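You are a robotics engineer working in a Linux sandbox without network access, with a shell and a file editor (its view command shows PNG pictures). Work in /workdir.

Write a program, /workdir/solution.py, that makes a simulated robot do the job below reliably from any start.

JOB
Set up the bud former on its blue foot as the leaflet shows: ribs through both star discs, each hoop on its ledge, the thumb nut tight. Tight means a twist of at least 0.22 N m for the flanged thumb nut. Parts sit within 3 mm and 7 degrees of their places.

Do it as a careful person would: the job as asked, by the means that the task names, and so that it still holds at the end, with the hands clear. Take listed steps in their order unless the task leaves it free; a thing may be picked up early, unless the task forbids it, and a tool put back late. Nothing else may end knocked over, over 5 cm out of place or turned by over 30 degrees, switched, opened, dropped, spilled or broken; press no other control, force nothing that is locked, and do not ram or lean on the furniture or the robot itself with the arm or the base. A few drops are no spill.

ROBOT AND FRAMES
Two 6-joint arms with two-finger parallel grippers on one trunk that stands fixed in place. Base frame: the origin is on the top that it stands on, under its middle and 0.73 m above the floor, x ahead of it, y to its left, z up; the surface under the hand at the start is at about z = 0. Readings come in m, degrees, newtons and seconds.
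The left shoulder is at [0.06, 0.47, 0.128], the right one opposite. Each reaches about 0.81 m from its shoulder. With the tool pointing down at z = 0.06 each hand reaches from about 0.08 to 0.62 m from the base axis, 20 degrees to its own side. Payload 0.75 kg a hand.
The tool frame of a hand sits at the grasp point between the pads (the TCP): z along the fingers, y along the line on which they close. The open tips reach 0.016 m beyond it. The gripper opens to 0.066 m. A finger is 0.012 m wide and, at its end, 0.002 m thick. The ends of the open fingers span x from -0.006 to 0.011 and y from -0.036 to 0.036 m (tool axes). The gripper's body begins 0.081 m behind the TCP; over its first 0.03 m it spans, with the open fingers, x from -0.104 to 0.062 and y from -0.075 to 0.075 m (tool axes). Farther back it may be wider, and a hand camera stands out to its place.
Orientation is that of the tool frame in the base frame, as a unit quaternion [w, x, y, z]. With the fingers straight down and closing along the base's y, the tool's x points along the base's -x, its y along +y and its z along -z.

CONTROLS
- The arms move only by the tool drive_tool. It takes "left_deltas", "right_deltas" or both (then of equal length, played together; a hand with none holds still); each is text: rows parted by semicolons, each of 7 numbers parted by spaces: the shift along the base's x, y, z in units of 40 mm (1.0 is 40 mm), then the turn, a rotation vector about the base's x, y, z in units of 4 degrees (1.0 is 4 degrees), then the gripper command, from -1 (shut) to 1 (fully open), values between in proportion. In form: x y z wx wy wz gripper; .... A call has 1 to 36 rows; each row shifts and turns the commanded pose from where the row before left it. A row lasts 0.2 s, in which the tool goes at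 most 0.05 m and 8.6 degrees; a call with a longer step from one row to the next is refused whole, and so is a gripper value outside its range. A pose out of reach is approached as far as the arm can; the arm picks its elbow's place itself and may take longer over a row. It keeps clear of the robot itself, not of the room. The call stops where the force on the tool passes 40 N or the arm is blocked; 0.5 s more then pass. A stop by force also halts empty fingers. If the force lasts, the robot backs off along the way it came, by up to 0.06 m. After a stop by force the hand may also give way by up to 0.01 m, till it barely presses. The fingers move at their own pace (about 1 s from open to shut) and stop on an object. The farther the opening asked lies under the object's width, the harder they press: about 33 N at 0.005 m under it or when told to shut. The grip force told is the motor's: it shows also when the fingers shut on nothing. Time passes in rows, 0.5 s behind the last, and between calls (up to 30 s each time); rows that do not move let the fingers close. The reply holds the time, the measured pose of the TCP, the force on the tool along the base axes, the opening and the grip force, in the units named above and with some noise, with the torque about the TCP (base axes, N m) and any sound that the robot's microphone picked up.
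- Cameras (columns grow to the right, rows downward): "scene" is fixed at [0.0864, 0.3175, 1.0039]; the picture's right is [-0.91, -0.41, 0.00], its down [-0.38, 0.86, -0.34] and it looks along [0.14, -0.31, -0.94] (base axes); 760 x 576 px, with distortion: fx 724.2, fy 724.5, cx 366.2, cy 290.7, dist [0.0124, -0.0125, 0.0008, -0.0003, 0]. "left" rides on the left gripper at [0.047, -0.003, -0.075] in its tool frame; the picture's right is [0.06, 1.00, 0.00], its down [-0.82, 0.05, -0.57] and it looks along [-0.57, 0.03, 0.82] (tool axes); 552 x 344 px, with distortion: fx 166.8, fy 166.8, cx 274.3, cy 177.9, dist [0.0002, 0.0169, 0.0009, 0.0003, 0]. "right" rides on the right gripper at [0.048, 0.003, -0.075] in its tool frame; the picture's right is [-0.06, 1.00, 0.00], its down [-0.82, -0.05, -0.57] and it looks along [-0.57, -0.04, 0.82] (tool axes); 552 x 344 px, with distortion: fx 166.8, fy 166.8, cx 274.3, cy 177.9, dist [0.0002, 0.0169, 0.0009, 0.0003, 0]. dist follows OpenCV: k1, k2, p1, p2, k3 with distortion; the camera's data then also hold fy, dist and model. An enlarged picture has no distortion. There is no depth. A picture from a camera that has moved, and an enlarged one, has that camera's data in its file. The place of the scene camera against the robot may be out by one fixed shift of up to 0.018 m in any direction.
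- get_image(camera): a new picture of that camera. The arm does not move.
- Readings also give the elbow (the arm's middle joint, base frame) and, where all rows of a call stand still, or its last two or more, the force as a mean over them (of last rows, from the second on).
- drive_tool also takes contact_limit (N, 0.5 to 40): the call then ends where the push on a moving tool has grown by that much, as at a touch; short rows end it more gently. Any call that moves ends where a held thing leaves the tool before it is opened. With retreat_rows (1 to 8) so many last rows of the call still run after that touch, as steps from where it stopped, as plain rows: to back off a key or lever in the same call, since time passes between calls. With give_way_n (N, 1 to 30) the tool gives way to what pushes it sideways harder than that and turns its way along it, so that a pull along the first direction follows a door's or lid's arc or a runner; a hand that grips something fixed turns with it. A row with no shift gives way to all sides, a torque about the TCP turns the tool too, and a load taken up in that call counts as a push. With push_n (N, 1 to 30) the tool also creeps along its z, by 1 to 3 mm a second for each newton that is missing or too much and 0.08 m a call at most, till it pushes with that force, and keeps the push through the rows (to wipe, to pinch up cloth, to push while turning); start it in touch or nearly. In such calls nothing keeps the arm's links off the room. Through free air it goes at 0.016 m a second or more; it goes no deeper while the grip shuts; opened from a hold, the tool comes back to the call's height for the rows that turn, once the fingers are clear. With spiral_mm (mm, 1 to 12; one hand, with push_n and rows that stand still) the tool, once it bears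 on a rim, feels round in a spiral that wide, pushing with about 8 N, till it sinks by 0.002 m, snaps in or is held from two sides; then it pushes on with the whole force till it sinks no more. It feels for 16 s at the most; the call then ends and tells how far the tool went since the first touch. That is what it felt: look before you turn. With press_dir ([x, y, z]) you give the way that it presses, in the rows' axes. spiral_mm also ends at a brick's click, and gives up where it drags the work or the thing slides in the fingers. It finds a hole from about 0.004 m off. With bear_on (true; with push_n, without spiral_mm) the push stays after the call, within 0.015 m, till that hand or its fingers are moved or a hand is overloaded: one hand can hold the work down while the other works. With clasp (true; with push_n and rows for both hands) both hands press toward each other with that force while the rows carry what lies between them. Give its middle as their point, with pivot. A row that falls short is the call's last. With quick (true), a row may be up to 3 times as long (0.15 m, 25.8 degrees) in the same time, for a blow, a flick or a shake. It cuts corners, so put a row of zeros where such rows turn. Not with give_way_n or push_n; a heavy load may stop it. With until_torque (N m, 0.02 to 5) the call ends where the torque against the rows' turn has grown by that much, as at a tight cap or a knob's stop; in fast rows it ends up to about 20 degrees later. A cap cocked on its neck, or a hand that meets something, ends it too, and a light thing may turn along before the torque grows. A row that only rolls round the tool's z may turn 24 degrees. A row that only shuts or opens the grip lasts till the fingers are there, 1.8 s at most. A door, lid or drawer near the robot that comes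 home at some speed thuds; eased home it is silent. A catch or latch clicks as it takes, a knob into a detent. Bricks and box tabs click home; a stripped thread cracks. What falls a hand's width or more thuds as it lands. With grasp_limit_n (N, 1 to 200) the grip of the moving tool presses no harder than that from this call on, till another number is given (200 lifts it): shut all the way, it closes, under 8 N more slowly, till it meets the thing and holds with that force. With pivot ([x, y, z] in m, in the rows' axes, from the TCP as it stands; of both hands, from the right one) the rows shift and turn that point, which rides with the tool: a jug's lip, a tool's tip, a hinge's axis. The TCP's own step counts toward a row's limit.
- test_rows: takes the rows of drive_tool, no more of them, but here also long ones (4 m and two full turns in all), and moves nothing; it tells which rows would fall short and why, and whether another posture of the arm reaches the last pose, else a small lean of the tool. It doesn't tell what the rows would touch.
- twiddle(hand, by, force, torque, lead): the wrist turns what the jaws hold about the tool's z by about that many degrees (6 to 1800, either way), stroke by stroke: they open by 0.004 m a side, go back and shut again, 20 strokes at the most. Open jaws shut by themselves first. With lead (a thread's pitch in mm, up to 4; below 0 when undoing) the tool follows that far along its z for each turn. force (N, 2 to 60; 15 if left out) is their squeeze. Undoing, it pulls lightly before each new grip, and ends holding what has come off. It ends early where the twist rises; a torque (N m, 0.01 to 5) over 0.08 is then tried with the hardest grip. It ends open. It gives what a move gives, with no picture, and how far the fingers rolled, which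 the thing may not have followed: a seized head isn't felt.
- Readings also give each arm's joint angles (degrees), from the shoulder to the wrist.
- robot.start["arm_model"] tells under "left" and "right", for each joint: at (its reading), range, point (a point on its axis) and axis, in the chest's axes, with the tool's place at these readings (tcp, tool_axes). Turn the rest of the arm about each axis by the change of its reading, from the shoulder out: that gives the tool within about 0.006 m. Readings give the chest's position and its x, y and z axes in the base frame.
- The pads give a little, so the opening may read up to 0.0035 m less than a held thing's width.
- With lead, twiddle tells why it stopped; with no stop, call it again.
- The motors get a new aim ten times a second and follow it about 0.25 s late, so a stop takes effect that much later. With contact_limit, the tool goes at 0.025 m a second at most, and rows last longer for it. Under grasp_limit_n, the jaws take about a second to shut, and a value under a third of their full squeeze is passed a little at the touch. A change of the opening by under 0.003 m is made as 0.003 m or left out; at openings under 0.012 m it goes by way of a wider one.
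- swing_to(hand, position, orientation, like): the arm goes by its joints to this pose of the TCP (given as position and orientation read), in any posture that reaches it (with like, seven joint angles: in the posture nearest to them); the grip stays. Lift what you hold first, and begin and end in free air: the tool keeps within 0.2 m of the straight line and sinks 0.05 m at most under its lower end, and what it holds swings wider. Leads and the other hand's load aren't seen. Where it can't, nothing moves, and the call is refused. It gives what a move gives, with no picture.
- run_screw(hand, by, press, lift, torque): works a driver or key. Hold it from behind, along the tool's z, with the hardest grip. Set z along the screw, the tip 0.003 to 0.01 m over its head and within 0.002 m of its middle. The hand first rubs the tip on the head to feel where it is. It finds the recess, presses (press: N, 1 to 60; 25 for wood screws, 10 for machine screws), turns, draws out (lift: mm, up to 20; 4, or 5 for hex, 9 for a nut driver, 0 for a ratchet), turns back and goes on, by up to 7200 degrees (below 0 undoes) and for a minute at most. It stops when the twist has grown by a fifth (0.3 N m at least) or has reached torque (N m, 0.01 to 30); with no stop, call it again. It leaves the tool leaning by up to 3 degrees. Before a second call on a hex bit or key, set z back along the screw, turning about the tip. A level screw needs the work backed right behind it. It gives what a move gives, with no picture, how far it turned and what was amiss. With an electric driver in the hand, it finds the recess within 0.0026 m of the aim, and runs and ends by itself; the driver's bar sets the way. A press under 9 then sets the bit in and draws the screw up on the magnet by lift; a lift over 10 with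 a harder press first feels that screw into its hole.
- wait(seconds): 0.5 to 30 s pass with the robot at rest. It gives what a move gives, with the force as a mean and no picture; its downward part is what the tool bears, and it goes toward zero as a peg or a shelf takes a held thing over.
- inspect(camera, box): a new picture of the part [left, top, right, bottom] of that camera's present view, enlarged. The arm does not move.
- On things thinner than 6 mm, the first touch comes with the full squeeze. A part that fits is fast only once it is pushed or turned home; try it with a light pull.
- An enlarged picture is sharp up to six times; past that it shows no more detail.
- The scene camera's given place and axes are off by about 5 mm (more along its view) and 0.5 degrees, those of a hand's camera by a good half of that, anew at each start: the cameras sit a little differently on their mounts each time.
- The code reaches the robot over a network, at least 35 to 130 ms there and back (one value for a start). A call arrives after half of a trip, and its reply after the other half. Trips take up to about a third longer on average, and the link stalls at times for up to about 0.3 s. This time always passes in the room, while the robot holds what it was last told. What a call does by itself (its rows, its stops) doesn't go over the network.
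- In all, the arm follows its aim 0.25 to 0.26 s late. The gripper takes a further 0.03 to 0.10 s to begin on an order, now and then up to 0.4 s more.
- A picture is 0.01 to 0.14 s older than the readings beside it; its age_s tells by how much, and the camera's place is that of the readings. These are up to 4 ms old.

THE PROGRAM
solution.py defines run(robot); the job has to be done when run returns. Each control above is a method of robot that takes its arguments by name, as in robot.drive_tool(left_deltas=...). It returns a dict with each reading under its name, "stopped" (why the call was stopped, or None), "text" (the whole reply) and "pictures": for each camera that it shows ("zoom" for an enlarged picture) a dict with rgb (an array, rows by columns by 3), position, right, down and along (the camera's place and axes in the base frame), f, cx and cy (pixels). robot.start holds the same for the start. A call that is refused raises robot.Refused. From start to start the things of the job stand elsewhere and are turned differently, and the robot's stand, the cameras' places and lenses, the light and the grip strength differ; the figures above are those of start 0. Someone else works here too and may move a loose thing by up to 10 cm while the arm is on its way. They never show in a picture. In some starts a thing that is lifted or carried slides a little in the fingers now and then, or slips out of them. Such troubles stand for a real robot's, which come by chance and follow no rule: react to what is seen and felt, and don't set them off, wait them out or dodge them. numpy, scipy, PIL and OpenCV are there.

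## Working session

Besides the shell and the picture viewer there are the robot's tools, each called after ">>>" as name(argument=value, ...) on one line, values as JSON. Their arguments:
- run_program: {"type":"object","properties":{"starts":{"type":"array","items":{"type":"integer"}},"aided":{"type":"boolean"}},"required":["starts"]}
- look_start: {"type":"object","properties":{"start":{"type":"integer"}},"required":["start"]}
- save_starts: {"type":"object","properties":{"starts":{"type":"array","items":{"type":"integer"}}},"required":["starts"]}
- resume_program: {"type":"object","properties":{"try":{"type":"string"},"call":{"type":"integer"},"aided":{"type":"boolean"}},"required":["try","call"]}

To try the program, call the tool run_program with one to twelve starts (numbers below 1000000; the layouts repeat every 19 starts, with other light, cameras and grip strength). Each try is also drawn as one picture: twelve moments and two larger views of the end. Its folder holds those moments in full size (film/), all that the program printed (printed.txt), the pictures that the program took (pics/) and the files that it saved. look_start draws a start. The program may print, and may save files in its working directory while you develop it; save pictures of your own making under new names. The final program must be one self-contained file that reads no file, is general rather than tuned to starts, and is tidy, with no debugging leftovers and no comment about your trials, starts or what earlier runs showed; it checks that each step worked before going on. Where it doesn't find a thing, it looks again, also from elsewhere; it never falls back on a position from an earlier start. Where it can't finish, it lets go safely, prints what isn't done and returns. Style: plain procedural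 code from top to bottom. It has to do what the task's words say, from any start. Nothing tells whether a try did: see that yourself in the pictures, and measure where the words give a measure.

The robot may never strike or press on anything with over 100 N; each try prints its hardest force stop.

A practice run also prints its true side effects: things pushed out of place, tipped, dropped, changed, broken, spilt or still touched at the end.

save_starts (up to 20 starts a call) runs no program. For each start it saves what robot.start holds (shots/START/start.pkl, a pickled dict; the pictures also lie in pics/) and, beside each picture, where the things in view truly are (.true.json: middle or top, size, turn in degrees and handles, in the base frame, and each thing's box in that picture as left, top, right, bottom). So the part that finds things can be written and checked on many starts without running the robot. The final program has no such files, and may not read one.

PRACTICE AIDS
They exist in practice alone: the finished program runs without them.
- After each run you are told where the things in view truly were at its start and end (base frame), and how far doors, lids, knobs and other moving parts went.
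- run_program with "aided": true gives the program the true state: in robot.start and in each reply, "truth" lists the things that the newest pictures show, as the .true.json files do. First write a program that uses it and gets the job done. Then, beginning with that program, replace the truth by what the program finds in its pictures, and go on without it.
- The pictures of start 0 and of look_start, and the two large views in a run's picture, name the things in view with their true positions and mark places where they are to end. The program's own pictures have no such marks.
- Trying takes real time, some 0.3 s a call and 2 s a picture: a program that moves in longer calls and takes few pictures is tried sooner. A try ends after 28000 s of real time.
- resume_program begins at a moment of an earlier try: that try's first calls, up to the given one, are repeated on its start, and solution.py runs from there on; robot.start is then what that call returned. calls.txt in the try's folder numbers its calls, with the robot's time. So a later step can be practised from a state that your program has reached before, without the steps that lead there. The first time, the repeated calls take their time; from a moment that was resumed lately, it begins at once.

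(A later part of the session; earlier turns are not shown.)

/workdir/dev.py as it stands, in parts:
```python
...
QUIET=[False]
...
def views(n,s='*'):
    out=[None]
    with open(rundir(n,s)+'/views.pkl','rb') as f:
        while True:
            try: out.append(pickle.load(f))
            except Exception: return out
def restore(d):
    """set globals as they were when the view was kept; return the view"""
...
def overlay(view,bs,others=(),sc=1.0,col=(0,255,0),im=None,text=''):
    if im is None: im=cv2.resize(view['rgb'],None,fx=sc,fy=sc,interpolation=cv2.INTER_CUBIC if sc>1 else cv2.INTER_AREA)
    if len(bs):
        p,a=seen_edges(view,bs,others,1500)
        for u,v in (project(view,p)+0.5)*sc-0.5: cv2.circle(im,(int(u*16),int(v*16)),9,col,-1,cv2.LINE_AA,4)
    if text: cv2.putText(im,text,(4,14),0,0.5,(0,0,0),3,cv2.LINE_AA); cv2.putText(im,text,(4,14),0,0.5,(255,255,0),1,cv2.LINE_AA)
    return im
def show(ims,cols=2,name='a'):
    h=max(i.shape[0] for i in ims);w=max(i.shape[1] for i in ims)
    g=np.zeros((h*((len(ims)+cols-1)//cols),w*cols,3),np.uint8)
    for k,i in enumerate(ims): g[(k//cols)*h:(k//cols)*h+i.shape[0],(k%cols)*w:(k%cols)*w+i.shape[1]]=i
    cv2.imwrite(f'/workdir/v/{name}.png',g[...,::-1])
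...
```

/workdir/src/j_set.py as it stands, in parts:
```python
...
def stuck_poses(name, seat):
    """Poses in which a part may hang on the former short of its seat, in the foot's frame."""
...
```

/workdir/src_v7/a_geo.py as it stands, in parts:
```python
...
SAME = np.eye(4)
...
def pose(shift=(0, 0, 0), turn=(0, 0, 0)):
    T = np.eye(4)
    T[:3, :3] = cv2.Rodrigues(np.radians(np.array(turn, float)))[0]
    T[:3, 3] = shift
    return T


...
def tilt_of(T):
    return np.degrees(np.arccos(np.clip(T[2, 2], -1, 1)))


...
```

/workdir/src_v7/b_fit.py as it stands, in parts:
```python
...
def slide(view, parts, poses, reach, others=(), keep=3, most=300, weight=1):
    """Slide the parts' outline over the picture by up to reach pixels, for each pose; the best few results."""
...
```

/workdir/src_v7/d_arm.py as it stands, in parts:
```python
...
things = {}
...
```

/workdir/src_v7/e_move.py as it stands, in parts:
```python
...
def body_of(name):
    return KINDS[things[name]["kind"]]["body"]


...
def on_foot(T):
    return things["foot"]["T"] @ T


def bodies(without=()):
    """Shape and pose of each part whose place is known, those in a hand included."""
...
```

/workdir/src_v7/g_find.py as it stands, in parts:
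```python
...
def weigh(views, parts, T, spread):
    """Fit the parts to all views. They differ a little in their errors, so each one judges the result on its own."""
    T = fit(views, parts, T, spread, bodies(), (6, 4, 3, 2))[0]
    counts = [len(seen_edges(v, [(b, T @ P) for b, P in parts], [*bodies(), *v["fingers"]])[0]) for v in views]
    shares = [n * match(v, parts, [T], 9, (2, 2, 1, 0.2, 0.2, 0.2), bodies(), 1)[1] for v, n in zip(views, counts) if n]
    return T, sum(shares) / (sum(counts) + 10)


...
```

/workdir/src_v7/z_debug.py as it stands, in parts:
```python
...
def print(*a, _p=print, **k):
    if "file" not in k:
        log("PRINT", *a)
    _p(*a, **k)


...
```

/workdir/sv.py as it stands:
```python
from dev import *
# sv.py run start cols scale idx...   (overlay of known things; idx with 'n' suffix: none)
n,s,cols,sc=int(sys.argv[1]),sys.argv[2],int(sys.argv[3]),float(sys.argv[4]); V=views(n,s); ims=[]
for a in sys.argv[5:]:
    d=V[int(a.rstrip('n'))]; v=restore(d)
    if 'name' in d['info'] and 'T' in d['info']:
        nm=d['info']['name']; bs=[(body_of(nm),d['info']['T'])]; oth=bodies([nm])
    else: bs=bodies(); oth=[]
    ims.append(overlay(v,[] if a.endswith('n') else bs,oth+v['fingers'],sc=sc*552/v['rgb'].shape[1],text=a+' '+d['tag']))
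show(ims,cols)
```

View /workdir/v/a.png

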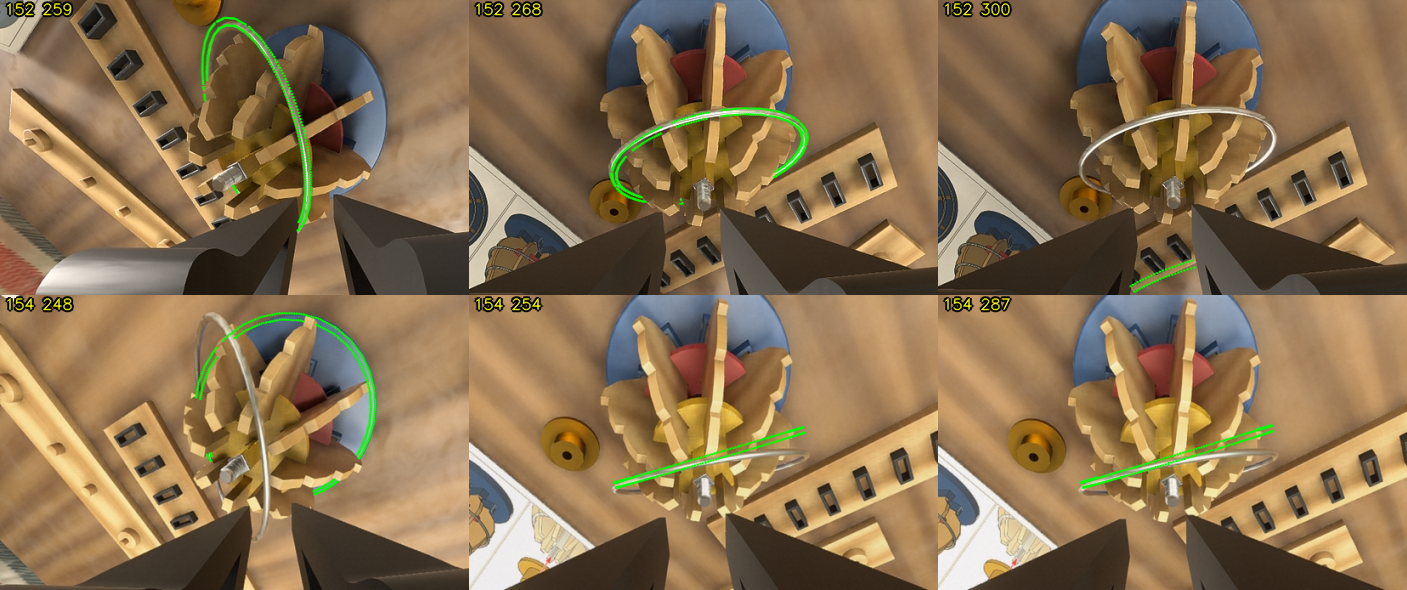

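```bash
cd /workdir && for s in 152 154; do grep -n "survey\|cand large\|PRINT\|SET large" runs/030_start$s/log.txt | awk -F: '$1>300' | cut -c1-130 | head -42; done
```

```text
752:1134.4 1686 SET large hoop 0.36 [ 3.55  1.49 -2.49 -1.78 -0.7   0.78]
756:1134.4 1691 SET large hoop 0.64 [  1.14  -2.06   0.97 -54.75   9.48  18.56]
757:1134.4 1691 PRINT Mishap: the large hoop is not in its place
764:1171.3 1732 PRINT Mishap: the large hoop is not where it was
771:1183.3 1749 SET large hoop 0.33 [ 1.31  2.16 -0.22  0.61  0.79 -0.06]
775:1183.3 1753 SET large hoop 0.49 [  6.88   1.44  33.76 -43.06  16.22   1.13]
776:1198.1 1765 pic 270 survey 
777:1201.8 1770 pic 271 survey 
778:1205.3 1774 pic 272 survey 
779:1205.3 1775 cand large hoop [325.99 -34.58  71.35] 0.41
780:1205.3 1775 cand large hoop [418.06  17.1    7.68] 0.31
781:1205.3 1775 cand large hoop [ 262.95 -163.03   26.51] 0.27
782:1205.3 1775 cand large hoop [ 461.57 -118.32    2.76] 0.24
783:1205.3 1775 cand large hoop [242.16  77.43  26.59] 0.22
784:1205.3 1775 cand large hoop [205.24 120.08  27.91] 0.22
785:1205.3 1775 cand large hoop [ 274.04 -161.07   -0.52] 0.21
786:1205.3 1775 cand large hoop [195.06 127.85  30.7 ] 0.2
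787:1205.3 1775 cand large hoop [208.69  25.77   2.07] 0.13
788:1219.0 1788 pic 273 survey 
789:1223.3 1793 pic 274 survey 
790:1227.0 1798 pic 275 survey 
791:1231.6 1803 pic 276 survey 
792:1236.0 1808 pic 277 survey 
793:1239.9 1812 pic 278 survey 
794:1251.4 1822 pic 279 survey 
795:1255.7 1827 pic 280 survey 
796:1259.4 1831 pic 281 survey 
797:1263.8 1836 pic 282 survey 
798:1267.5 1840 pic 283 survey 
799:1271.9 1845 pic 284 survey 
800:1271.9 1848 cand large hoop [326.8  -30.62  69.54] 0.41
801:1271.9 1848 cand large hoop [ 359.66 -257.32   30.16] 0.4
802:1271.9 1848 cand large hoop [ 343.05 -252.92   29.23] 0.36
803:1271.9 1848 cand large hoop [463.82 224.87  -0.41] 0.28
804:1271.9 1848 cand large hoop [465.06  59.83  -1.87] 0.27
805:1271.9 1848 cand large hoop [ 289.89 -142.46   31.9 ] 0.26
806:1271.9 1848 cand large hoop [ 276.78 -151.07   29.19] 0.24
807:1271.9 1848 cand large hoop [ 58.38 304.38  -0.41] 0.21
808:1271.9 1848 cand large hoop [154.   234.04   1.45] 0.17
809:1287.7 1864 pic 285 survey 
810:1292.1 1869 pic 286 survey 
811:1296.0 1873 pic 287 survey 
744:1212.7 1815 SET large hoop 0.4 [ 0.09 -4.17 -4.72 -0.46  0.06  0.76]
748:1212.7 1819 SET large hoop 0.51 [ -0.61  -8.2   -4.48 -21.92 -24.82 136.38]
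749:1212.7 1819 PRINT Mishap: the large hoop is not in its place
756:1223.0 1833 SET large hoop 0.28 [-0.55  0.93 -1.13 -0.01  1.08  0.15]
760:1223.0 1838 SET large hoop 0.37 [ -9.84  -1.2   -5.   -34.    -3.97  57.75]
761:1240.1 1852 pic 256 survey 
762:1243.5 1855 pic 257 survey 
763:1246.8 1859 pic 258 survey 
764:1246.8 1861 cand large hoop [ 355.92 -130.35   31.73] 0.61
765:1246.8 1861 cand large hoop [ 351.94 -111.95   -2.42] 0.53
766:1246.8 1861 cand large hoop [ 337.67 -126.44   28.14] 0.47
767:1246.8 1861 cand large hoop [463.74 -86.1    5.65] 0.36
768:1246.8 1861 cand large hoop [479.08 -74.59   4.39] 0.33
769:1246.8 1861 cand large hoop [336.44  12.44 179.39] 0.27
770:1246.8 1861 cand large hoop [439.83  44.73  28.87] 0.27
771:1246.8 1861 cand large hoop [305.06  42.75  28.37] 0.26
772:1246.8 1861 cand large hoop [446.49 146.16   0.56] 0.18
773:1252.5 1867 pic 259 survey 
774:1256.9 1872 pic 260 survey 
775:1260.7 1877 pic 261 survey 
776:1265.3 1883 pic 262 survey 
777:1269.7 1888 pic 263 survey 
778:1273.7 1893 pic 264 survey 
779:1285.0 1905 pic 265 survey 
780:1289.3 1909 pic 266 survey 
781:1293.1 1914 pic 267 survey 
782:1297.4 1920 pic 268 survey 
783:1301.3 1924 pic 269 survey 
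784:1305.7 1930 pic 270 survey 
785:1305.7 1933 cand large hoop [ 428.56 -240.89   21.88] 0.35
786:1305.7 1933 cand large hoop [ 414.78 -133.51    1.48] 0.34
787:1305.7 1933 cand large hoop [ 443.62 -244.71   35.92] 0.34
788:1305.7 1933 cand large hoop [ 472.03 -139.57   26.47] 0.31
789:1305.7 1933 cand large hoop [335.09  12.04 179.56] 0.3
790:1305.7 1933 cand large hoop [ 459.4  -143.49    4.11] 0.29
791:1305.7 1933 cand large hoop [ 460.71 -184.77    1.31] 0.23
792:1305.7 1933 cand large hoop [ 447.82 -215.64   30.25] 0.23
793:1305.7 1933 cand large hoop [461.77  -2.01   2.49] 0.22
794:1322.0 1949 pic 271 survey 
795:1326.4 1953 pic 272 survey 
796:1330.4 1958 pic 273 survey 
797:1334.8 1963 pic 274 survey 
```

```bash
cd /workdir && cat > t72.py <<'E'
from dev import *
QUIET[0]=True
ims=[]
for r,s,ids,tr in ((30,152,(270,271,272),(326,-14,98)),(30,154,(256,257,258),(330,-5,106))):
    V=views(r,s); n='large hoop'
    vs=[restore(V[i]) for i in ids]; things[n]['T']=None; seat=pose(73*Z); t0=time.time()
    poses=[on_foot(P) for P in stuck_poses(n,seat)]
    res=[]
    for v in vs:
        for T in slide(v,[(body_of(n),SAME)],poses,8,bodies(),keep=5,most=120):
            T2,sh=weigh(vs,[(body_of(n),SAME)],T,(6,6,10,12,12,6))
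            res.append((sh,T2)); print(s,'%.2f'%sh,T[:3,3],round(tilt_of(T)),T2[:3,3],tr,round(tilt_of(T2)))
    print(time.time()-t0)
    T=max(res,key=cheapness)[1]
    for v in vs: ims.append(overlay(v,[(body_of(n),T)],bodies([n])+v['fingers'],sc=.85,text='%d'%s))
show(ims,3)
E
python3 t72.py
```

```text
152 0.71 [328.98 -16.89  98.03] 38 [330.69 -14.87  94.66] (326, -14, 98) 37
152 0.54 [334.81 -13.04 106.95] 32 [334.11 -14.53 107.39] (326, -14, 98) 34
152 0.67 [331.43 -14.12 101.72] 38 [331.17 -14.88 100.95] (326, -14, 98) 38
152 0.56 [326.51 -19.6   92.22] 44 [326.85 -17.99  92.22] (326, -14, 98) 43
152 0.68 [328.93 -20.92  93.7 ] 44 [331.13 -15.48  92.45] (326, -14, 98) 38
152 0.69 [329.75 -14.6  100.19] 38 [330.64 -12.84  98.46] (326, -14, 98) 37
152 0.58 [330.57 -17.87  97.19] 38 [330.78 -16.31  94.66] (326, -14, 98) 39
152 0.57 [329.9  -17.78  96.27] 44 [331.18 -15.34  94.27] (326, -14, 98) 41
152 0.45 [328.18 -21.92  86.78] 38 [327.75 -21.36  87.22] (326, -14, 98) 38
152 0.44 [323.65 -26.27  86.4 ] 50 [322.86 -25.84  85.07] (326, -14, 98) 52
152 0.45 [330.45  -5.94 112.26] 26 [331.64  -6.07 113.03] (326, -14, 98) 25
152 0.41 [330.35  -3.28 118.6 ] 20 [331.08  -3.84 119.65] (326, -14, 98) 20
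152 0.45 [329.93   0.36 132.34] 8 [330.34  -0.52 133.56] (326, -14, 98) 8
152 0.41 [330.08  -1.32 125.2 ] 14 [331.28  -2.39 127.31] (326, -14, 98) 14
152 0.51 [331.46  -9.99 106.26] 32 [332.25 -11.74 107.43] (326, -14, 98) 32
15.466811418533325
154 0.58 [323.7  -27.61  63.95] 20 [323.63 -27.93  62.75] (330, -5, 106) 18
154 0.57 [321.61 -20.97  80.23] 26 [321.97 -20.84  79.66] (330, -5, 106) 24
154 0.57 [323.57 -27.68  63.98] 20 [322.45 -26.14  68.64] (330, -5, 106) 25
154 0.57 [324.72 -26.21  63.41] 20 [324.5  -25.05  67.51] (330, -5, 106) 21
154 0.60 [326.31 -24.75  63.4 ] 20 [325.34 -24.2   68.89] (330, -5, 106) 24
154 0.76 [328.92 -14.43  91.19] 44 [330.63 -10.75  94.47] (330, -5, 106) 47
154 0.64 [324.05 -24.22  78.53] 44 [328.08 -26.86  71.  ] (330, -5, 106) 38
154 0.62 [321.69 -21.33  84.05] 50 [321.96 -22.15  82.65] (330, -5, 106) 49
154 0.64 [319.8  -19.47  85.53] 50 [319.3  -20.68  81.98] (330, -5, 106) 52
154 0.66 [325.85 -21.2   75.62] 44 [329.3  -12.86  90.88] (330, -5, 106) 45
154 0.55 [323.44 -21.27  78.21] 26 [323.92 -23.14  77.96] (330, -5, 106) 25
154 0.79 [329.45 -13.    88.75] 44 [330.66  -9.82  95.6 ] (330, -5, 106) 48
154 0.61 [326.32 -17.63  96.25] 62 [328.16 -16.23  95.62] (330, -5, 106) 59
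154 0.64 [326.4  -25.61  98.09] 68 [325.89 -26.51  98.74] (330, -5, 106) 71
154 0.89 [326.86  -7.58 101.36] 50 [328.86  -3.88 105.26] (330, -5, 106) 50
15.72131085395813
```

View /workdir/v/a.png

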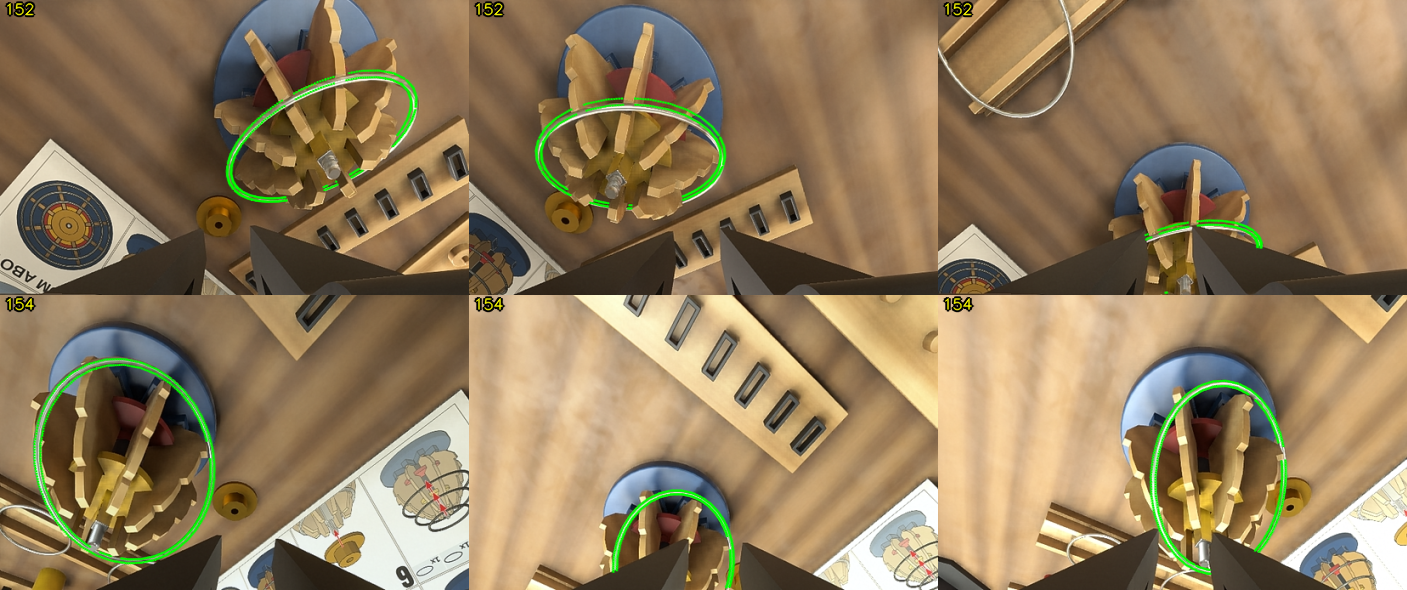

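```bash
cd /workdir && for f in runs/02[6-9]_*/log.txt runs/030_*/log.txt; do if grep -q "slipped\|does not make out" $f; then echo "== $f"; grep -n -B7 -m1 "slipped\|does not make out" $f | cut -c1-150; fi; done
```

```text
(no output)
```

```bash
cd /workdir && for s in 161 153 168 156; do echo == $s; grep "PRINT\|PLAN\|HANDOVER" runs/030_start$s/log.txt | cut -c1-140 | grep -B1 -A2 PRINT | head -20; done; grep -B12 -A3 -m3 "is not where" runs/030_start156/log.txt | cut -c1-150 | head -60
```

```text
== 161
1133.5 1789 PLAN large hoop 1.99 ('right', 4, 15, array([ 2.5 , 72.48, 11.11]))
1175.5 1836 PRINT Mishap: the right hand was stopped: stopped in row 5 (right hand): the held thing left the tool; the commanded pose is now
1199.5 1871 PLAN large hoop 2.23 ('right', 4, 15, array([-2.5 , 72.48, 11.11]))
1262.7 1996 PLAN middle hoop 2.71 ('right', 4, 24, array([-2.5 , 61.18, 10.51]))
--
1393.3 2255 PLAN nut 2.83 ('right', 29, 10, array([ 0.7 ,  0.19, 23.28]))
1841.5 3758 PRINT The bud former is set up and its nut is tight.
== 153
 293.0  448 PLAN wide disc 1.18 ('left', np.float64(54.39370088025665), 30, array([ -0.  , -43.39,  13.16]))
 333.6  489 PRINT Mishap: the left hand was stopped: stopped in row 32 (left hand): the held thing left the tool; the commanded pose is now 
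 369.3  530 PLAN wide disc 5.22 ('left', np.float64(54.39370088025665), 50, array([ -0.  , -42.73,  14.11]))
 398.3  556 PRINT Mishap: the fingers missed the wide disc
 432.3  600 PLAN wide disc 11.34 ('left', np.float64(54.39370088025665), 10, array([-24.7 , -24.7 ,  18.58]))
 484.7  667 PLAN long sleeve 0.85 ('left', 24, 30, array([-1.83,  0.  , 49.18]))
--
 590.2  798 PLAN rib 8 5.54 ('left', 6, 40, array([ 24.77,   0.  , 133.74]))
 693.4  948 PRINT Mishap: the rib does not go into the wide disc
 776.8 1147 PLAN rib 7 1.89 ('right', 6, 30, array([50.83, -0.  , 92.18]))
 860.2 1273 PLAN rib 6 2.51 ('left', 6, 20, array([54.09,  0.  , 90.66]))
--
1621.3 2656 PLAN nut 2.17 ('right', 29, 10, array([ 0.7 ,  0.19, 23.28]))
2048.2 3904 PRINT The bud former is set up and its nut is tight.
== 168
 367.3  549 PLAN narrow disc 0.82 ('left', np.float64(41.61235893242431), 30, array([ -0.  , -32.67,  15.66]))
 391.8  576 PRINT Mishap: the left hand was stopped: stopped in row 17 (left hand): the held thing left the tool; the commanded pose is now 
 552.9  747 PRINT Mishap: the narrow disc is nowhere to be seen
 710.1  898 PRINT Mishap: the narrow disc is nowhere to be seen
 868.0 1087 PRINT Mishap: the narrow disc is nowhere to be seen
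1025.3 1247 PRINT Mishap: the narrow disc is nowhere to be seen
1183.1 1389 PRINT Mishap: the narrow disc is nowhere to be seen
1340.0 1533 PRINT Mishap: the narrow disc is nowhere to be seen
1347.7 1543 PRINT     find_foot(hand)
== 156
 158.6  308 PLAN short sleeve 4.16 ('left', 24, 50, array([-4.52,  0.  , 32.06]))
 207.1  336 PRINT Mishap: the short sleeve is not where it was
 235.4  369 PLAN short sleeve 4.64 ('left', 24, 50, array([-4.52,  0.  , 32.06]))
 259.6  388 PRINT Mishap: the short sleeve is not where it was
 287.9  419 PLAN short sleeve 4.77 ('left', 24, 50, array([-4.52,  0.  , 32.06]))
 312.5  437 PRINT Mishap: the short sleeve is not where it was
 340.8  472 PLAN short sleeve 5.83 ('left', 24, 60, array([-5.68,  0.  , 31.17]))
 415.2  554 PLAN wide disc 0.84 ('left', np.float64(54.39370088025665), 30, array([ -0.  , -43.39,  13.16]))
--
1439.6 2125 PLAN nut 2.77 ('left', 29, 10, array([ 0.7 ,  0.19, 23.28]))
1889.8 3405 PRINT The bud former is set up and its nut is tight.
 158.6  294 cand nut [ 252.62 -298.36   -0.03] 0.32
 158.6  294 cand long sleeve [372.03 363.45  12.02] 0.32
 158.6  294 cand long sleeve [57.35 -5.6  11.96] 0.27
 158.6  294 cand long sleeve [501.68 -97.16   0.02] 0.22
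 158.6  294 MISSING []
 158.6  294 CHECKPOINT survey 72
 158.6  308 PLAN short sleeve 4.16 ('left', 24, 50, array([-4.52,  0.  , 32.06]))
 197.3  328 pic 27 sight 0.9 short sleeve
 197.3  328 see short sleeve 0.9 [-0.51  1.6  -0.84  0.66 -0.22 -0.14]
 201.0  331 land [-0.29  1.21 -0.38] [-0.05 -0.6  -0.28]
 201.0  332 pic 28 sight 0.0 short sleeve
 201.0  332 see short sleeve 0.0 [  0.     0.     0.    -0.82  -0.69 135.  ]
 207.1  336 PRINT Mishap: the short sleeve is not where it was
 207.1  338 pic 29 mishap 
 220.8  349 refoot 0.85 [ 0.04 -0.62 -0.52  0.03 -0.08  0.1 ]
 220.8  349 pic 30 refoot 0.85 foot
--
 235.4  364 cand short sleeve [340.53 330.4   12.16] 0.52
 235.4  364 cand short sleeve [353.34 332.82  11.99] 0.48
 235.4  364 cand short sleeve [412.66 390.92  11.97] 0.43
 235.4  364 cand short sleeve [327.61 339.87  12.28] 0.39
 235.4  364 cand short sleeve [244.79 326.94  -0.1 ] 0.38
 235.4  364 cand short sleeve [343.86 364.03   0.15] 0.37
 235.4  369 PLAN short sleeve 4.64 ('left', 24, 50, array([-4.52,  0.  , 32.06]))
 249.9  380 pic 35 sight 0.92 short sleeve
 249.9  380 see short sleeve 0.92 [-0.17  1.7   0.39  0.26 -0.16 -0.05]
 253.5  382 land [ 0.45  0.86 -0.49] [-0.04 -0.29 -0.2 ]
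 253.5  383 pic 36 sight 0.0 short sleeve
 253.5  383 see short sleeve 0.0 [  0.     0.     0.    -0.83  -1.13 134.99]
 259.6  388 PRINT Mishap: the short sleeve is not where it was
 259.6  389 pic 37 mishap 
 273.3  400 refoot 0.84 [-0.17 -0.12 -0.47  0.06 -0.05  0.  ]
 273.3  400 pic 38 refoot 0.84 foot
--
 287.9  414 cand short sleeve [354.44 333.67  12.11] 0.4
 287.9  414 cand short sleeve [406.94 385.95  11.89] 0.39
 287.9  414 cand short sleeve [343.65 363.74   0.04] 0.38
 287.9  414 cand short sleeve [340.76 330.96  12.18] 0.37
 287.9  414 cand short sleeve [329.5  334.24  12.2 ] 0.36
 287.9  414 cand short sleeve [357.84 346.08  -0.07] 0.35
 287.9  419 PLAN short sleeve 4.77 ('left', 24, 50, array([-4.52,  0.  , 32.06]))
 302.8  429 pic 43 sight 0.89 short sleeve
 302.8  429 see short sleeve 0.89 [-0.1   1.92  0.08  0.21 -0.3  -0.08]
 306.4  432 land [ 0.46  0.81 -0.91] [ 0.08 -0.26  0.03]
 306.4  433 pic 44 sight 0.0 short sleeve
 306.4  433 see short sleeve 0.0 [  0.     0.     0.    -0.65  -1.12 134.99]
 312.5  437 PRINT Mishap: the short sleeve is not where it was
 312.5  438 pic 45 mishap 
 326.1  450 refoot 0.84 [-0.19 -0.01 -0.69  0.05 -0.08 -0.03]
 326.1  450 pic 46 refoot 0.84 foot
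```

```bash
cd /workdir && python3 sv.py 30 156 3 0.8 27 28 28n 29n; grep -n "see short" runs/030_start156/log.txt | tail -3 | cut -c1-120
```

```text
185: 306.4  433 see short sleeve 0.0 [  0.     0.     0.    -0.65  -1.12 134.99]
206: 356.1  484 see short sleeve 0.93 [-1.65  1.88 -0.22 -0.11  0.46  1.36]
209: 359.9  488 see short sleeve 0.92 [-0.4   0.02 -0.02  1.03 -0.22 75.42]
```

View /workdir/v/a.png

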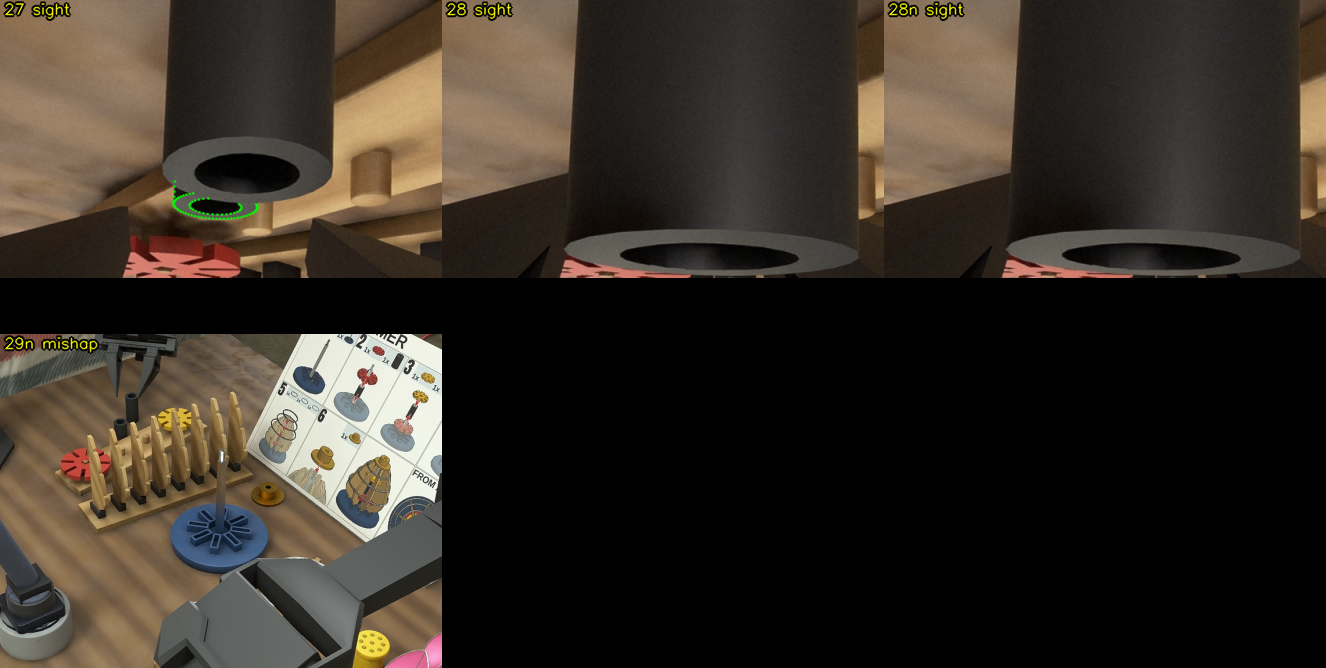

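```bash
cd /workdir && for f in runs/02[4-9]_*/log.txt runs/030_*/log.txt; do echo "$f $(grep -c PLACE $f) $(grep -B60 'left the tool' $f | grep 'PLAN\|left the tool' | grep -v TEXT | cut -c1-45 | tr '\n' '|' | cut -c1-300)"; done; grep -h "hold " runs/02[7-9]_*/log.txt runs/030_*/log.txt | python3 -c "
import sys,re,numpy as np
n=0
for l in sys.stdin:
    m=re.search(r'hold (\d+) ([0-9.]+) \[(.*)\] (.*)',l)
    if m and float(m[2])>.7:
        v=np.array(m[3].split(),float); n+=1
        if np.abs(v[:3]).max()>3 or np.abs(v[3:]).max()>7: print(l.strip()[:120])
print(n)"
```

```text
runs/024_start9/log.txt 0 
runs/025_start9/log.txt 0 
runs/026_start0/log.txt 0 
runs/026_start10/log.txt 0 
runs/026_start12/log.txt 0 
runs/026_start13/log.txt 0 
runs/026_start14/log.txt 0 
runs/026_start15/log.txt 0 
runs/026_start16/log.txt 0 
runs/026_start17/log.txt 0 
runs/026_start18/log.txt 0 
runs/026_start2/log.txt 0 
runs/026_start8/log.txt 0 
runs/026_start9/log.txt 0 
runs/027_start0/log.txt 7 
runs/027_start12/log.txt 11  313.5  617 PLAN long sleeve left 0.64 width | 377.1  736 PLAN narrow disc left 0.4 width 4| 398.4  770 PRINT Mishap: the left hand was s|
runs/027_start13/log.txt 13 
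runs/027_start2/log.txt 16 1750.4 4138 STOP the right hand was stopped: |1750.4 4138 PRINT Mishap: the right hand was |
runs/027_start8/log.txt 6 
runs/027_start9/log.txt 13 
runs/028_start114/log.txt 16 
runs/028_start121/log.txt 4  441.6  667 PLAN narrow disc 0.8 ('left', np.| 490.4  718 PLAN narrow disc 1.03 ('left', np| 538.0  771 PLAN narrow disc 1.3 ('left', np.| 562.6  806 PRINT Mishap: the left hand was s|
runs/028_start122/log.txt 16 
runs/028_start124/log.txt 2 
runs/028_start126/log.txt 16 1666.4 3380 STOP the left hand was stopped: s|1666.4 3380 PRINT Mishap: the left hand was s|1735.9 3514 STOP the left hand was stopped: s|1735.9 3514 PRINT Mishap: the left hand was s|1803.7 3666 STOP the left hand was stopped: s|1803.7 3666 PRINT Mishap: the left hand was s|
runs/028_start127/log.txt 5 
runs/028_start130/log.txt 2 
runs/028_start132/log.txt 2 
runs/029_start136/log.txt 16 
runs/029_start140/log.txt 16 
runs/029_start142/log.txt 16 
runs/029_start143/log.txt 16 
runs/029_start145/log.txt 16 
runs/029_start146/log.txt 16 
runs/029_start149/log.txt 11 
runs/029_start151/log.txt 13 
runs/030_start152/log.txt 13 1071.5 1594 PLAN large hoop 1.89 ('right', 4,|1128.4 1679 TROUBLE the right hand was stoppe|
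runs/030_start153/log.txt 18  159.9  333 PLAN short sleeve 3.48 ('right', | 293.0  448 PLAN wide disc 1.18 ('left', np.f| 333.6  489 PRINT Mishap: the left hand was s|
runs/030_start154/log.txt 13 1143.3 1720 PLAN large hoop 2.12 ('right', 4,|1206.7 1808 TROUBLE the right hand was stoppe|
runs/030_start155/log.txt 16 
runs/030_start156/log.txt 16 
runs/030_start161/log.txt 16 1052.9 1646 PLAN rib 1 0.61 ('right', 6, 20, |1133.5 1789 PLAN large hoop 1.99 ('right', 4,|1175.5 1836 PRINT Mishap: the right hand was |
runs/030_start168/log.txt 4  309.4  478 PLAN long sleeve 0.89 ('left', 24| 367.3  549 PLAN narrow disc 0.82 ('left', np| 391.8  576 PRINT Mishap: the left hand was s|
runs/030_start170/log.txt 16 
470.7  926 hold 0 0.87 [ 2.47 -1.18 -3.84  0.01 -0.94 -0.72] 5.1
603.0 1337 hold 6 0.84 [ 0.15 -0.17  0.14 -0.5  -8.25  0.09] 5.1
653.7 1496 hold 39 0.87 [ -0.07   0.21  -0.52  -0.43 -12.25   1.22] 5.1
684.9 1576 hold 39 0.74 [-0.91  0.55 -0.8   0.77 -8.69  0.47] 5.1
1164.1 2560 hold 0 0.82 [ 3.97 -1.32  3.28  1.09  0.28  0.32] 4.8
1088.6 2305 hold 6 0.78 [ 0.96  0.22  0.79  0.68 10.55 -0.23] 5.0
454.9  793 hold 6 0.95 [-1.11 -0.08  0.34 -0.29 16.04  0.44] 52.8
670.2 1198 hold 6 0.74 [-1.04 -0.07 -1.59 -0.06 -9.8  -0.73] 5.3
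1305.4 2652 hold 39 0.87 [  4.76  -1.08   0.17 -34.79   1.81  -2.07] 2.7
1430.0 3004 hold 39 0.74 [  0.9   -1.95   1.8  -36.44  -2.62  -0.51] 2.7
1512.2 3207 hold 39 0.83 [  1.07   0.05  -0.39 -14.59   0.6    1.19] 3.0
1567.1 3408 hold 39 0.78 [  0.24  -0.3    0.19  -1.3  -27.15   0.  ] 3.0
1193.8 2581 hold 39 0.85 [  0.95  -0.07  -0.53 -14.1    0.12   1.65] 3.4
1414.8 3083 hold 0 0.93 [ 0.12  0.44 -3.86 -0.04  0.17  0.06] 28.9
469.3  934 hold 0 0.84 [ 3.76  0.52  1.94  0.2   2.1  -0.91] 4.8
560.7 1214 hold 6 0.84 [-0.24 -0.38 -0.72 -0.11 -7.12 -0.27] 4.8
606.4 1353 hold 6 0.86 [-0.6   0.13 -0.97  0.56 -8.34 -0.62] 4.8
665.9 1511 hold 39 0.81 [  0.73   0.42  -0.68  -0.43 -30.25   0.63] 4.8
726.9 1646 hold 39 0.85 [ -0.78  -0.85  -1.82   0.94 -38.92  -0.25] 4.8
417.6  818 hold 39 0.94 [  1.04   0.11  -1.54  -0.73 -16.18   0.28] 40.0
1135.0 2562 hold 39 0.81 [-0.56  0.1   0.23 16.99  0.07  0.73] 2.9
1180.6 2735 hold 39 0.74 [ -0.12   0.83   0.07   4.83 -36.23   0.54] 2.6
405.7  603 hold 39 0.97 [  1.06   0.2   -2.07   0.1  -12.42   0.27] 40.0
602.5  911 hold 6 0.78 [-3.52 -0.62  5.19  0.94  4.51 -0.83] 5.2
806.0 1280 hold 6 0.72 [ 3.77 -1.34  2.43 -2.72  3.37  0.86] 5.2
623.6  906 hold 39 0.96 [  1.03   0.42   0.26  -0.82 -16.78   0.19] 39.8
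777.5 1251 hold 6 0.8 [-1.32 -0.81  4.6  -0.79  0.56 -1.23] 5.0
1011.6 1728 hold 0 0.85 [ 4.73  0.92 -1.4  -0.42 -0.08 -0.55] 5.0
326.7  466 hold 6 0.93 [-1.05 -0.35 -0.37 -0.19 17.55  0.33] 52.5
314.0  452 hold 39 0.96 [-0.44 -0.13 -1.85 -0.05 13.97  0.01] 52.8
291.8  438 hold 39 0.94 [  1.02   0.07   0.76   0.25 -23.42   0.3 ] 52.8
472.5  548 hold 39 0.96 [  1.     0.02  -0.3    0.82 -17.99   0.72] 39.8
286.6  350 hold 39 0.94 [-0.83 -0.13 -2.21 -0.65 20.8  -0.24] 52.8
517.8  620 hold 0 0.75 [-3.58  0.48  2.92  0.78  1.59  0.02] 4.9
517.8  620 hold 6 0.75 [-3.58  0.48  2.92  0.78  1.59  0.02] 4.9
863.9 1148 hold 39 0.71 [-5.61 -0.02  4.13 -0.02  0.61 -0.06] 4.9
1019.9 1445 hold 39 0.82 [ 5.63  0.16 -3.41 -1.06  0.78  0.18] 4.9
892.4 1220 hold 0 0.74 [-3.4  -0.07  1.87  1.2   1.7  -1.06] 4.7
892.4 1220 hold 6 0.74 [-3.43 -0.01  1.86  1.16  1.74 -0.92] 4.7
1120.9 1711 hold 39 0.74 [ -0.61  -0.05  -0.2   -0.78 -12.04  -0.04] 5.1
1554.6 2381 hold 39 0.84 [ 6.27  0.   -1.62  0.05 -0.61 -0.15] 4.7
310.1  454 hold 6 0.93 [-0.88  0.12  0.63 -0.62 17.76 -0.78] 52.7
462.6  640 hold 0 0.79 [ 1.25 -0.19 -4.07  0.11 -0.14 -0.23] 5.1
462.6  641 hold 6 0.79 [ 1.25 -0.19 -4.07  0.11 -0.14 -0.23] 5.1
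454.2  624 hold 0 0.91 [-0.57 -0.16 -3.59  0.16  0.12  0.31] 52.5
477.8  654 hold 39 0.94 [  1.16  -0.01   1.57   0.17 -21.97   0.33] 52.5
450.1  628 hold 39 0.93 [  1.39  -0.04  -3.36  -0.43 -16.1    0.61] 40.0
1055.5 1522 hold 0 0.89 [-0.19 -0.29  4.62 -0.07 -0.86 -0.14] 5.0
291.2  425 hold 39 0.93 [  1.09  -0.12   0.54  -1.6  -23.98  -0.2 ] 53.0
610.5  834 hold 6 0.77 [-1.47  0.06  2.06  0.39 -7.09  0.1 ] 5.0
619.2  848 hold 6 0.8 [-3.02  0.08  0.82 -0.33 -5.74 -0.42] 5.0
1948
```

```bash
cd /workdir && cat exp_grip.py | head -60; grep -v "land\|pic \|see \|TEXT" runs/031*/log.txt | cut -c1-170 | head -70
```

```text
def disc_grasp(radius, teeth, lean, flip, low, overlap=3.2):
    x, y, _ = radius * heading(22.5 * teeth - np.degrees(np.arcsin(3.4 / radius)))
    G = grasp((0, 0, 0), lean, 16, flip)
    pad = apply(G, np.vstack([np.linspace((a, 0, 16), (b, 0, -29.4), 90) for a, b in ((-2.6, -19.5), (7.6, 16.4))]))
    lift = low - pad[:, 2].min()
    front = pad[np.abs(pad[:, 2] + lift - 4) < 4, 0].max()
    return 2 * y, spin(22.5 * teeth) @ pose((overlap - x - front, 0, lift)) @ G


def trial(hand, name, G, width, tag):
    cost, turn = best_pick(hand, name, G, width, obstacles(hand, [name], False))
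    log("TRIAL", tag, cost)
    if turn is None:
        return
    take(hand, name, turn, G, width)
    T, kind = part_pose(hand), things[name]["kind"]
    tips = lambda: picture(hand, apply(tool_pose(hand), block(-15, 15, -45, 45, -10, 18)))
    keep("tips", tips())
    lift_clear(hand)
    top = part_pose(hand)
    carry(hand, [pose(40 * Z) @ top], 6)
    for k in range(2):
        for _ in range(2):
            carry(hand, [pose((-50, 0, 60)) @ top, pose((0, 0, 40)) @ top], 25)
        state["readings"].update(state["robot"].wait(seconds=8))
        log("OPEN", opening_now(hand))
        keep("tips", tips())
        check_hold(hand)
    keep("scene", picture("scene", [part_pose(hand)[:3, 3]], 120))
    carry(hand, [top] + way_out(kind, T)[::-1] + [pose(2 * Z) @ T], 3)
    let_go(hand)
    things[name]["T"] = T
    things[name]["touched"] = False


def _run(robot):
    start_up(robot)
    for depth in (6, 2, 9):
        try:
            trial("right", "large hoop", grasp((0, 69.5, 0), 0, depth, 0, -15), 4, depth)
        except Trouble as t:
            log("TROUBLE", t); draw_back(); find_again(["large hoop"])
    park("right")
    for name, radius, teeth, lean, flip, low, ov in (("narrow disc", 33, 2, 20, 0, -8, 3.2), ("narrow disc", 33, 3, 20, 0, -8, 4.5), ("wide disc", 42, 2, 20, 180, -8, 3.2), ("wide disc", 42, 2, 30, 0, -5, 3.2)):
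        try:
            w, G = disc_grasp(radius, teeth, lean, flip, low, ov)
            trial("left", name, G, w, (name, teeth, lean, flip, low))
        except Trouble as t:
            log("TROUBLE", t); draw_back(); find_again([name])
 158.4  148 TRIAL 6 0.12
 177.0  167 shut 2.6 24.3 [-0.68 -0.14  0.06  0.12 -0.11 -0.05]
 203.3  201 OPEN 2.6
 216.9  219 OPEN 2.6
 238.7  250 TRIAL 2 0.15
 248.4  260 shut 1.3 23.5 [-0.31  1.18 -0.88  0.23  0.07 -0.17]
 274.4  296 OPEN 0.6
 274.4  297 TROUBLE the large hoop has slipped in the fingers
 292.4  317 cand large hoop [ 266.48 -160.62   25.4 ] 0.84
 292.4  317 cand large hoop [ 266.22 -154.94   14.66] 0.81
 292.4  317 cand large hoop [ 269.33 -163.59    5.13] 0.67
 292.4  317 cand large hoop [ 443.03 -217.43   34.93] 0.53
 292.4  317 cand large hoop [ 357.81 -309.01    0.61] 0.33
 292.4  317 cand large hoop [ 344.54 -311.1    29.5 ] 0.32
 292.4  317 cand large hoop [ 360.16 -138.88    9.82] 0.31
 292.4  317 cand large hoop [ 355.7  -140.11   28.36] 0.3
 292.4  317 cand large hoop [ 299.62 -254.24  205.17] 0.21
 292.4  317 TRIAL 9 0.14
 307.4  333 shut 2.6 24.1 [-0.69  1.14 -0.03 -0.05 -0.08  0.12]
 333.4  368 OPEN 2.6
 346.9  383 OPEN 2.6
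 374.6  420 TRIAL ('narrow disc', 2, 20, 0, -8) 1.11
 390.9  437 shut 40.0 23.4 [-0.06  0.44  0.6  -0.09 -0.07 -0.08]
 390.9  437 square narrow disc [0.91 0.24]
 410.1  458 OPEN 40.0
 410.1  459 hold 0 0.99 [-0.34  0.01  0.02  0.12 -0.01  0.67] 40.0
 423.7  473 OPEN 40.0
 423.7  474 hold 0 0.97 [ 0.01  0.   -0.03  0.03  0.12  0.02] 40.0
 436.6  488 TRIAL ('narrow disc', 3, 20, 0, -8) 1.32
 448.7  501 shut 56.6 24.0 [ 1.04 -0.4   0.86 -0.05 -0.31  0.15]
 448.7  501 square narrow disc [0.92 0.32]
 468.0  522 OPEN 56.6
 468.0  524 hold 0 0.99 [-0.62  0.02 -0.6   0.22  0.01 -0.09] 56.6
 481.7  539 OPEN 56.6
 481.7  541 hold 0 0.99 [ 0.    0.   -0.02  0.    0.08 -0.  ] 56.6
 494.5  555 TRIAL ('wide disc', 2, 20, 180, -8) inf
 494.5  555 TRIAL ('wide disc', 2, 30, 0, -5) 2.61
 507.9  568 shut 52.8 23.7 [ 0.43  0.43 -0.    0.08 -0.16 -0.  ]
 507.9  568 square wide disc [0.87 0.23]
 527.1  591 OPEN 52.8
 527.1  593 hold 0 0.98 [-0.32  0.03 -0.02 -0.17  0.16 -0.27] 52.8
 540.8  607 OPEN 52.8
 540.8  609 hold 0 0.98 [-0.03 -0.01  0.02 -0.01  0.17 -0.01] 52.8
 553.6  624 END
```

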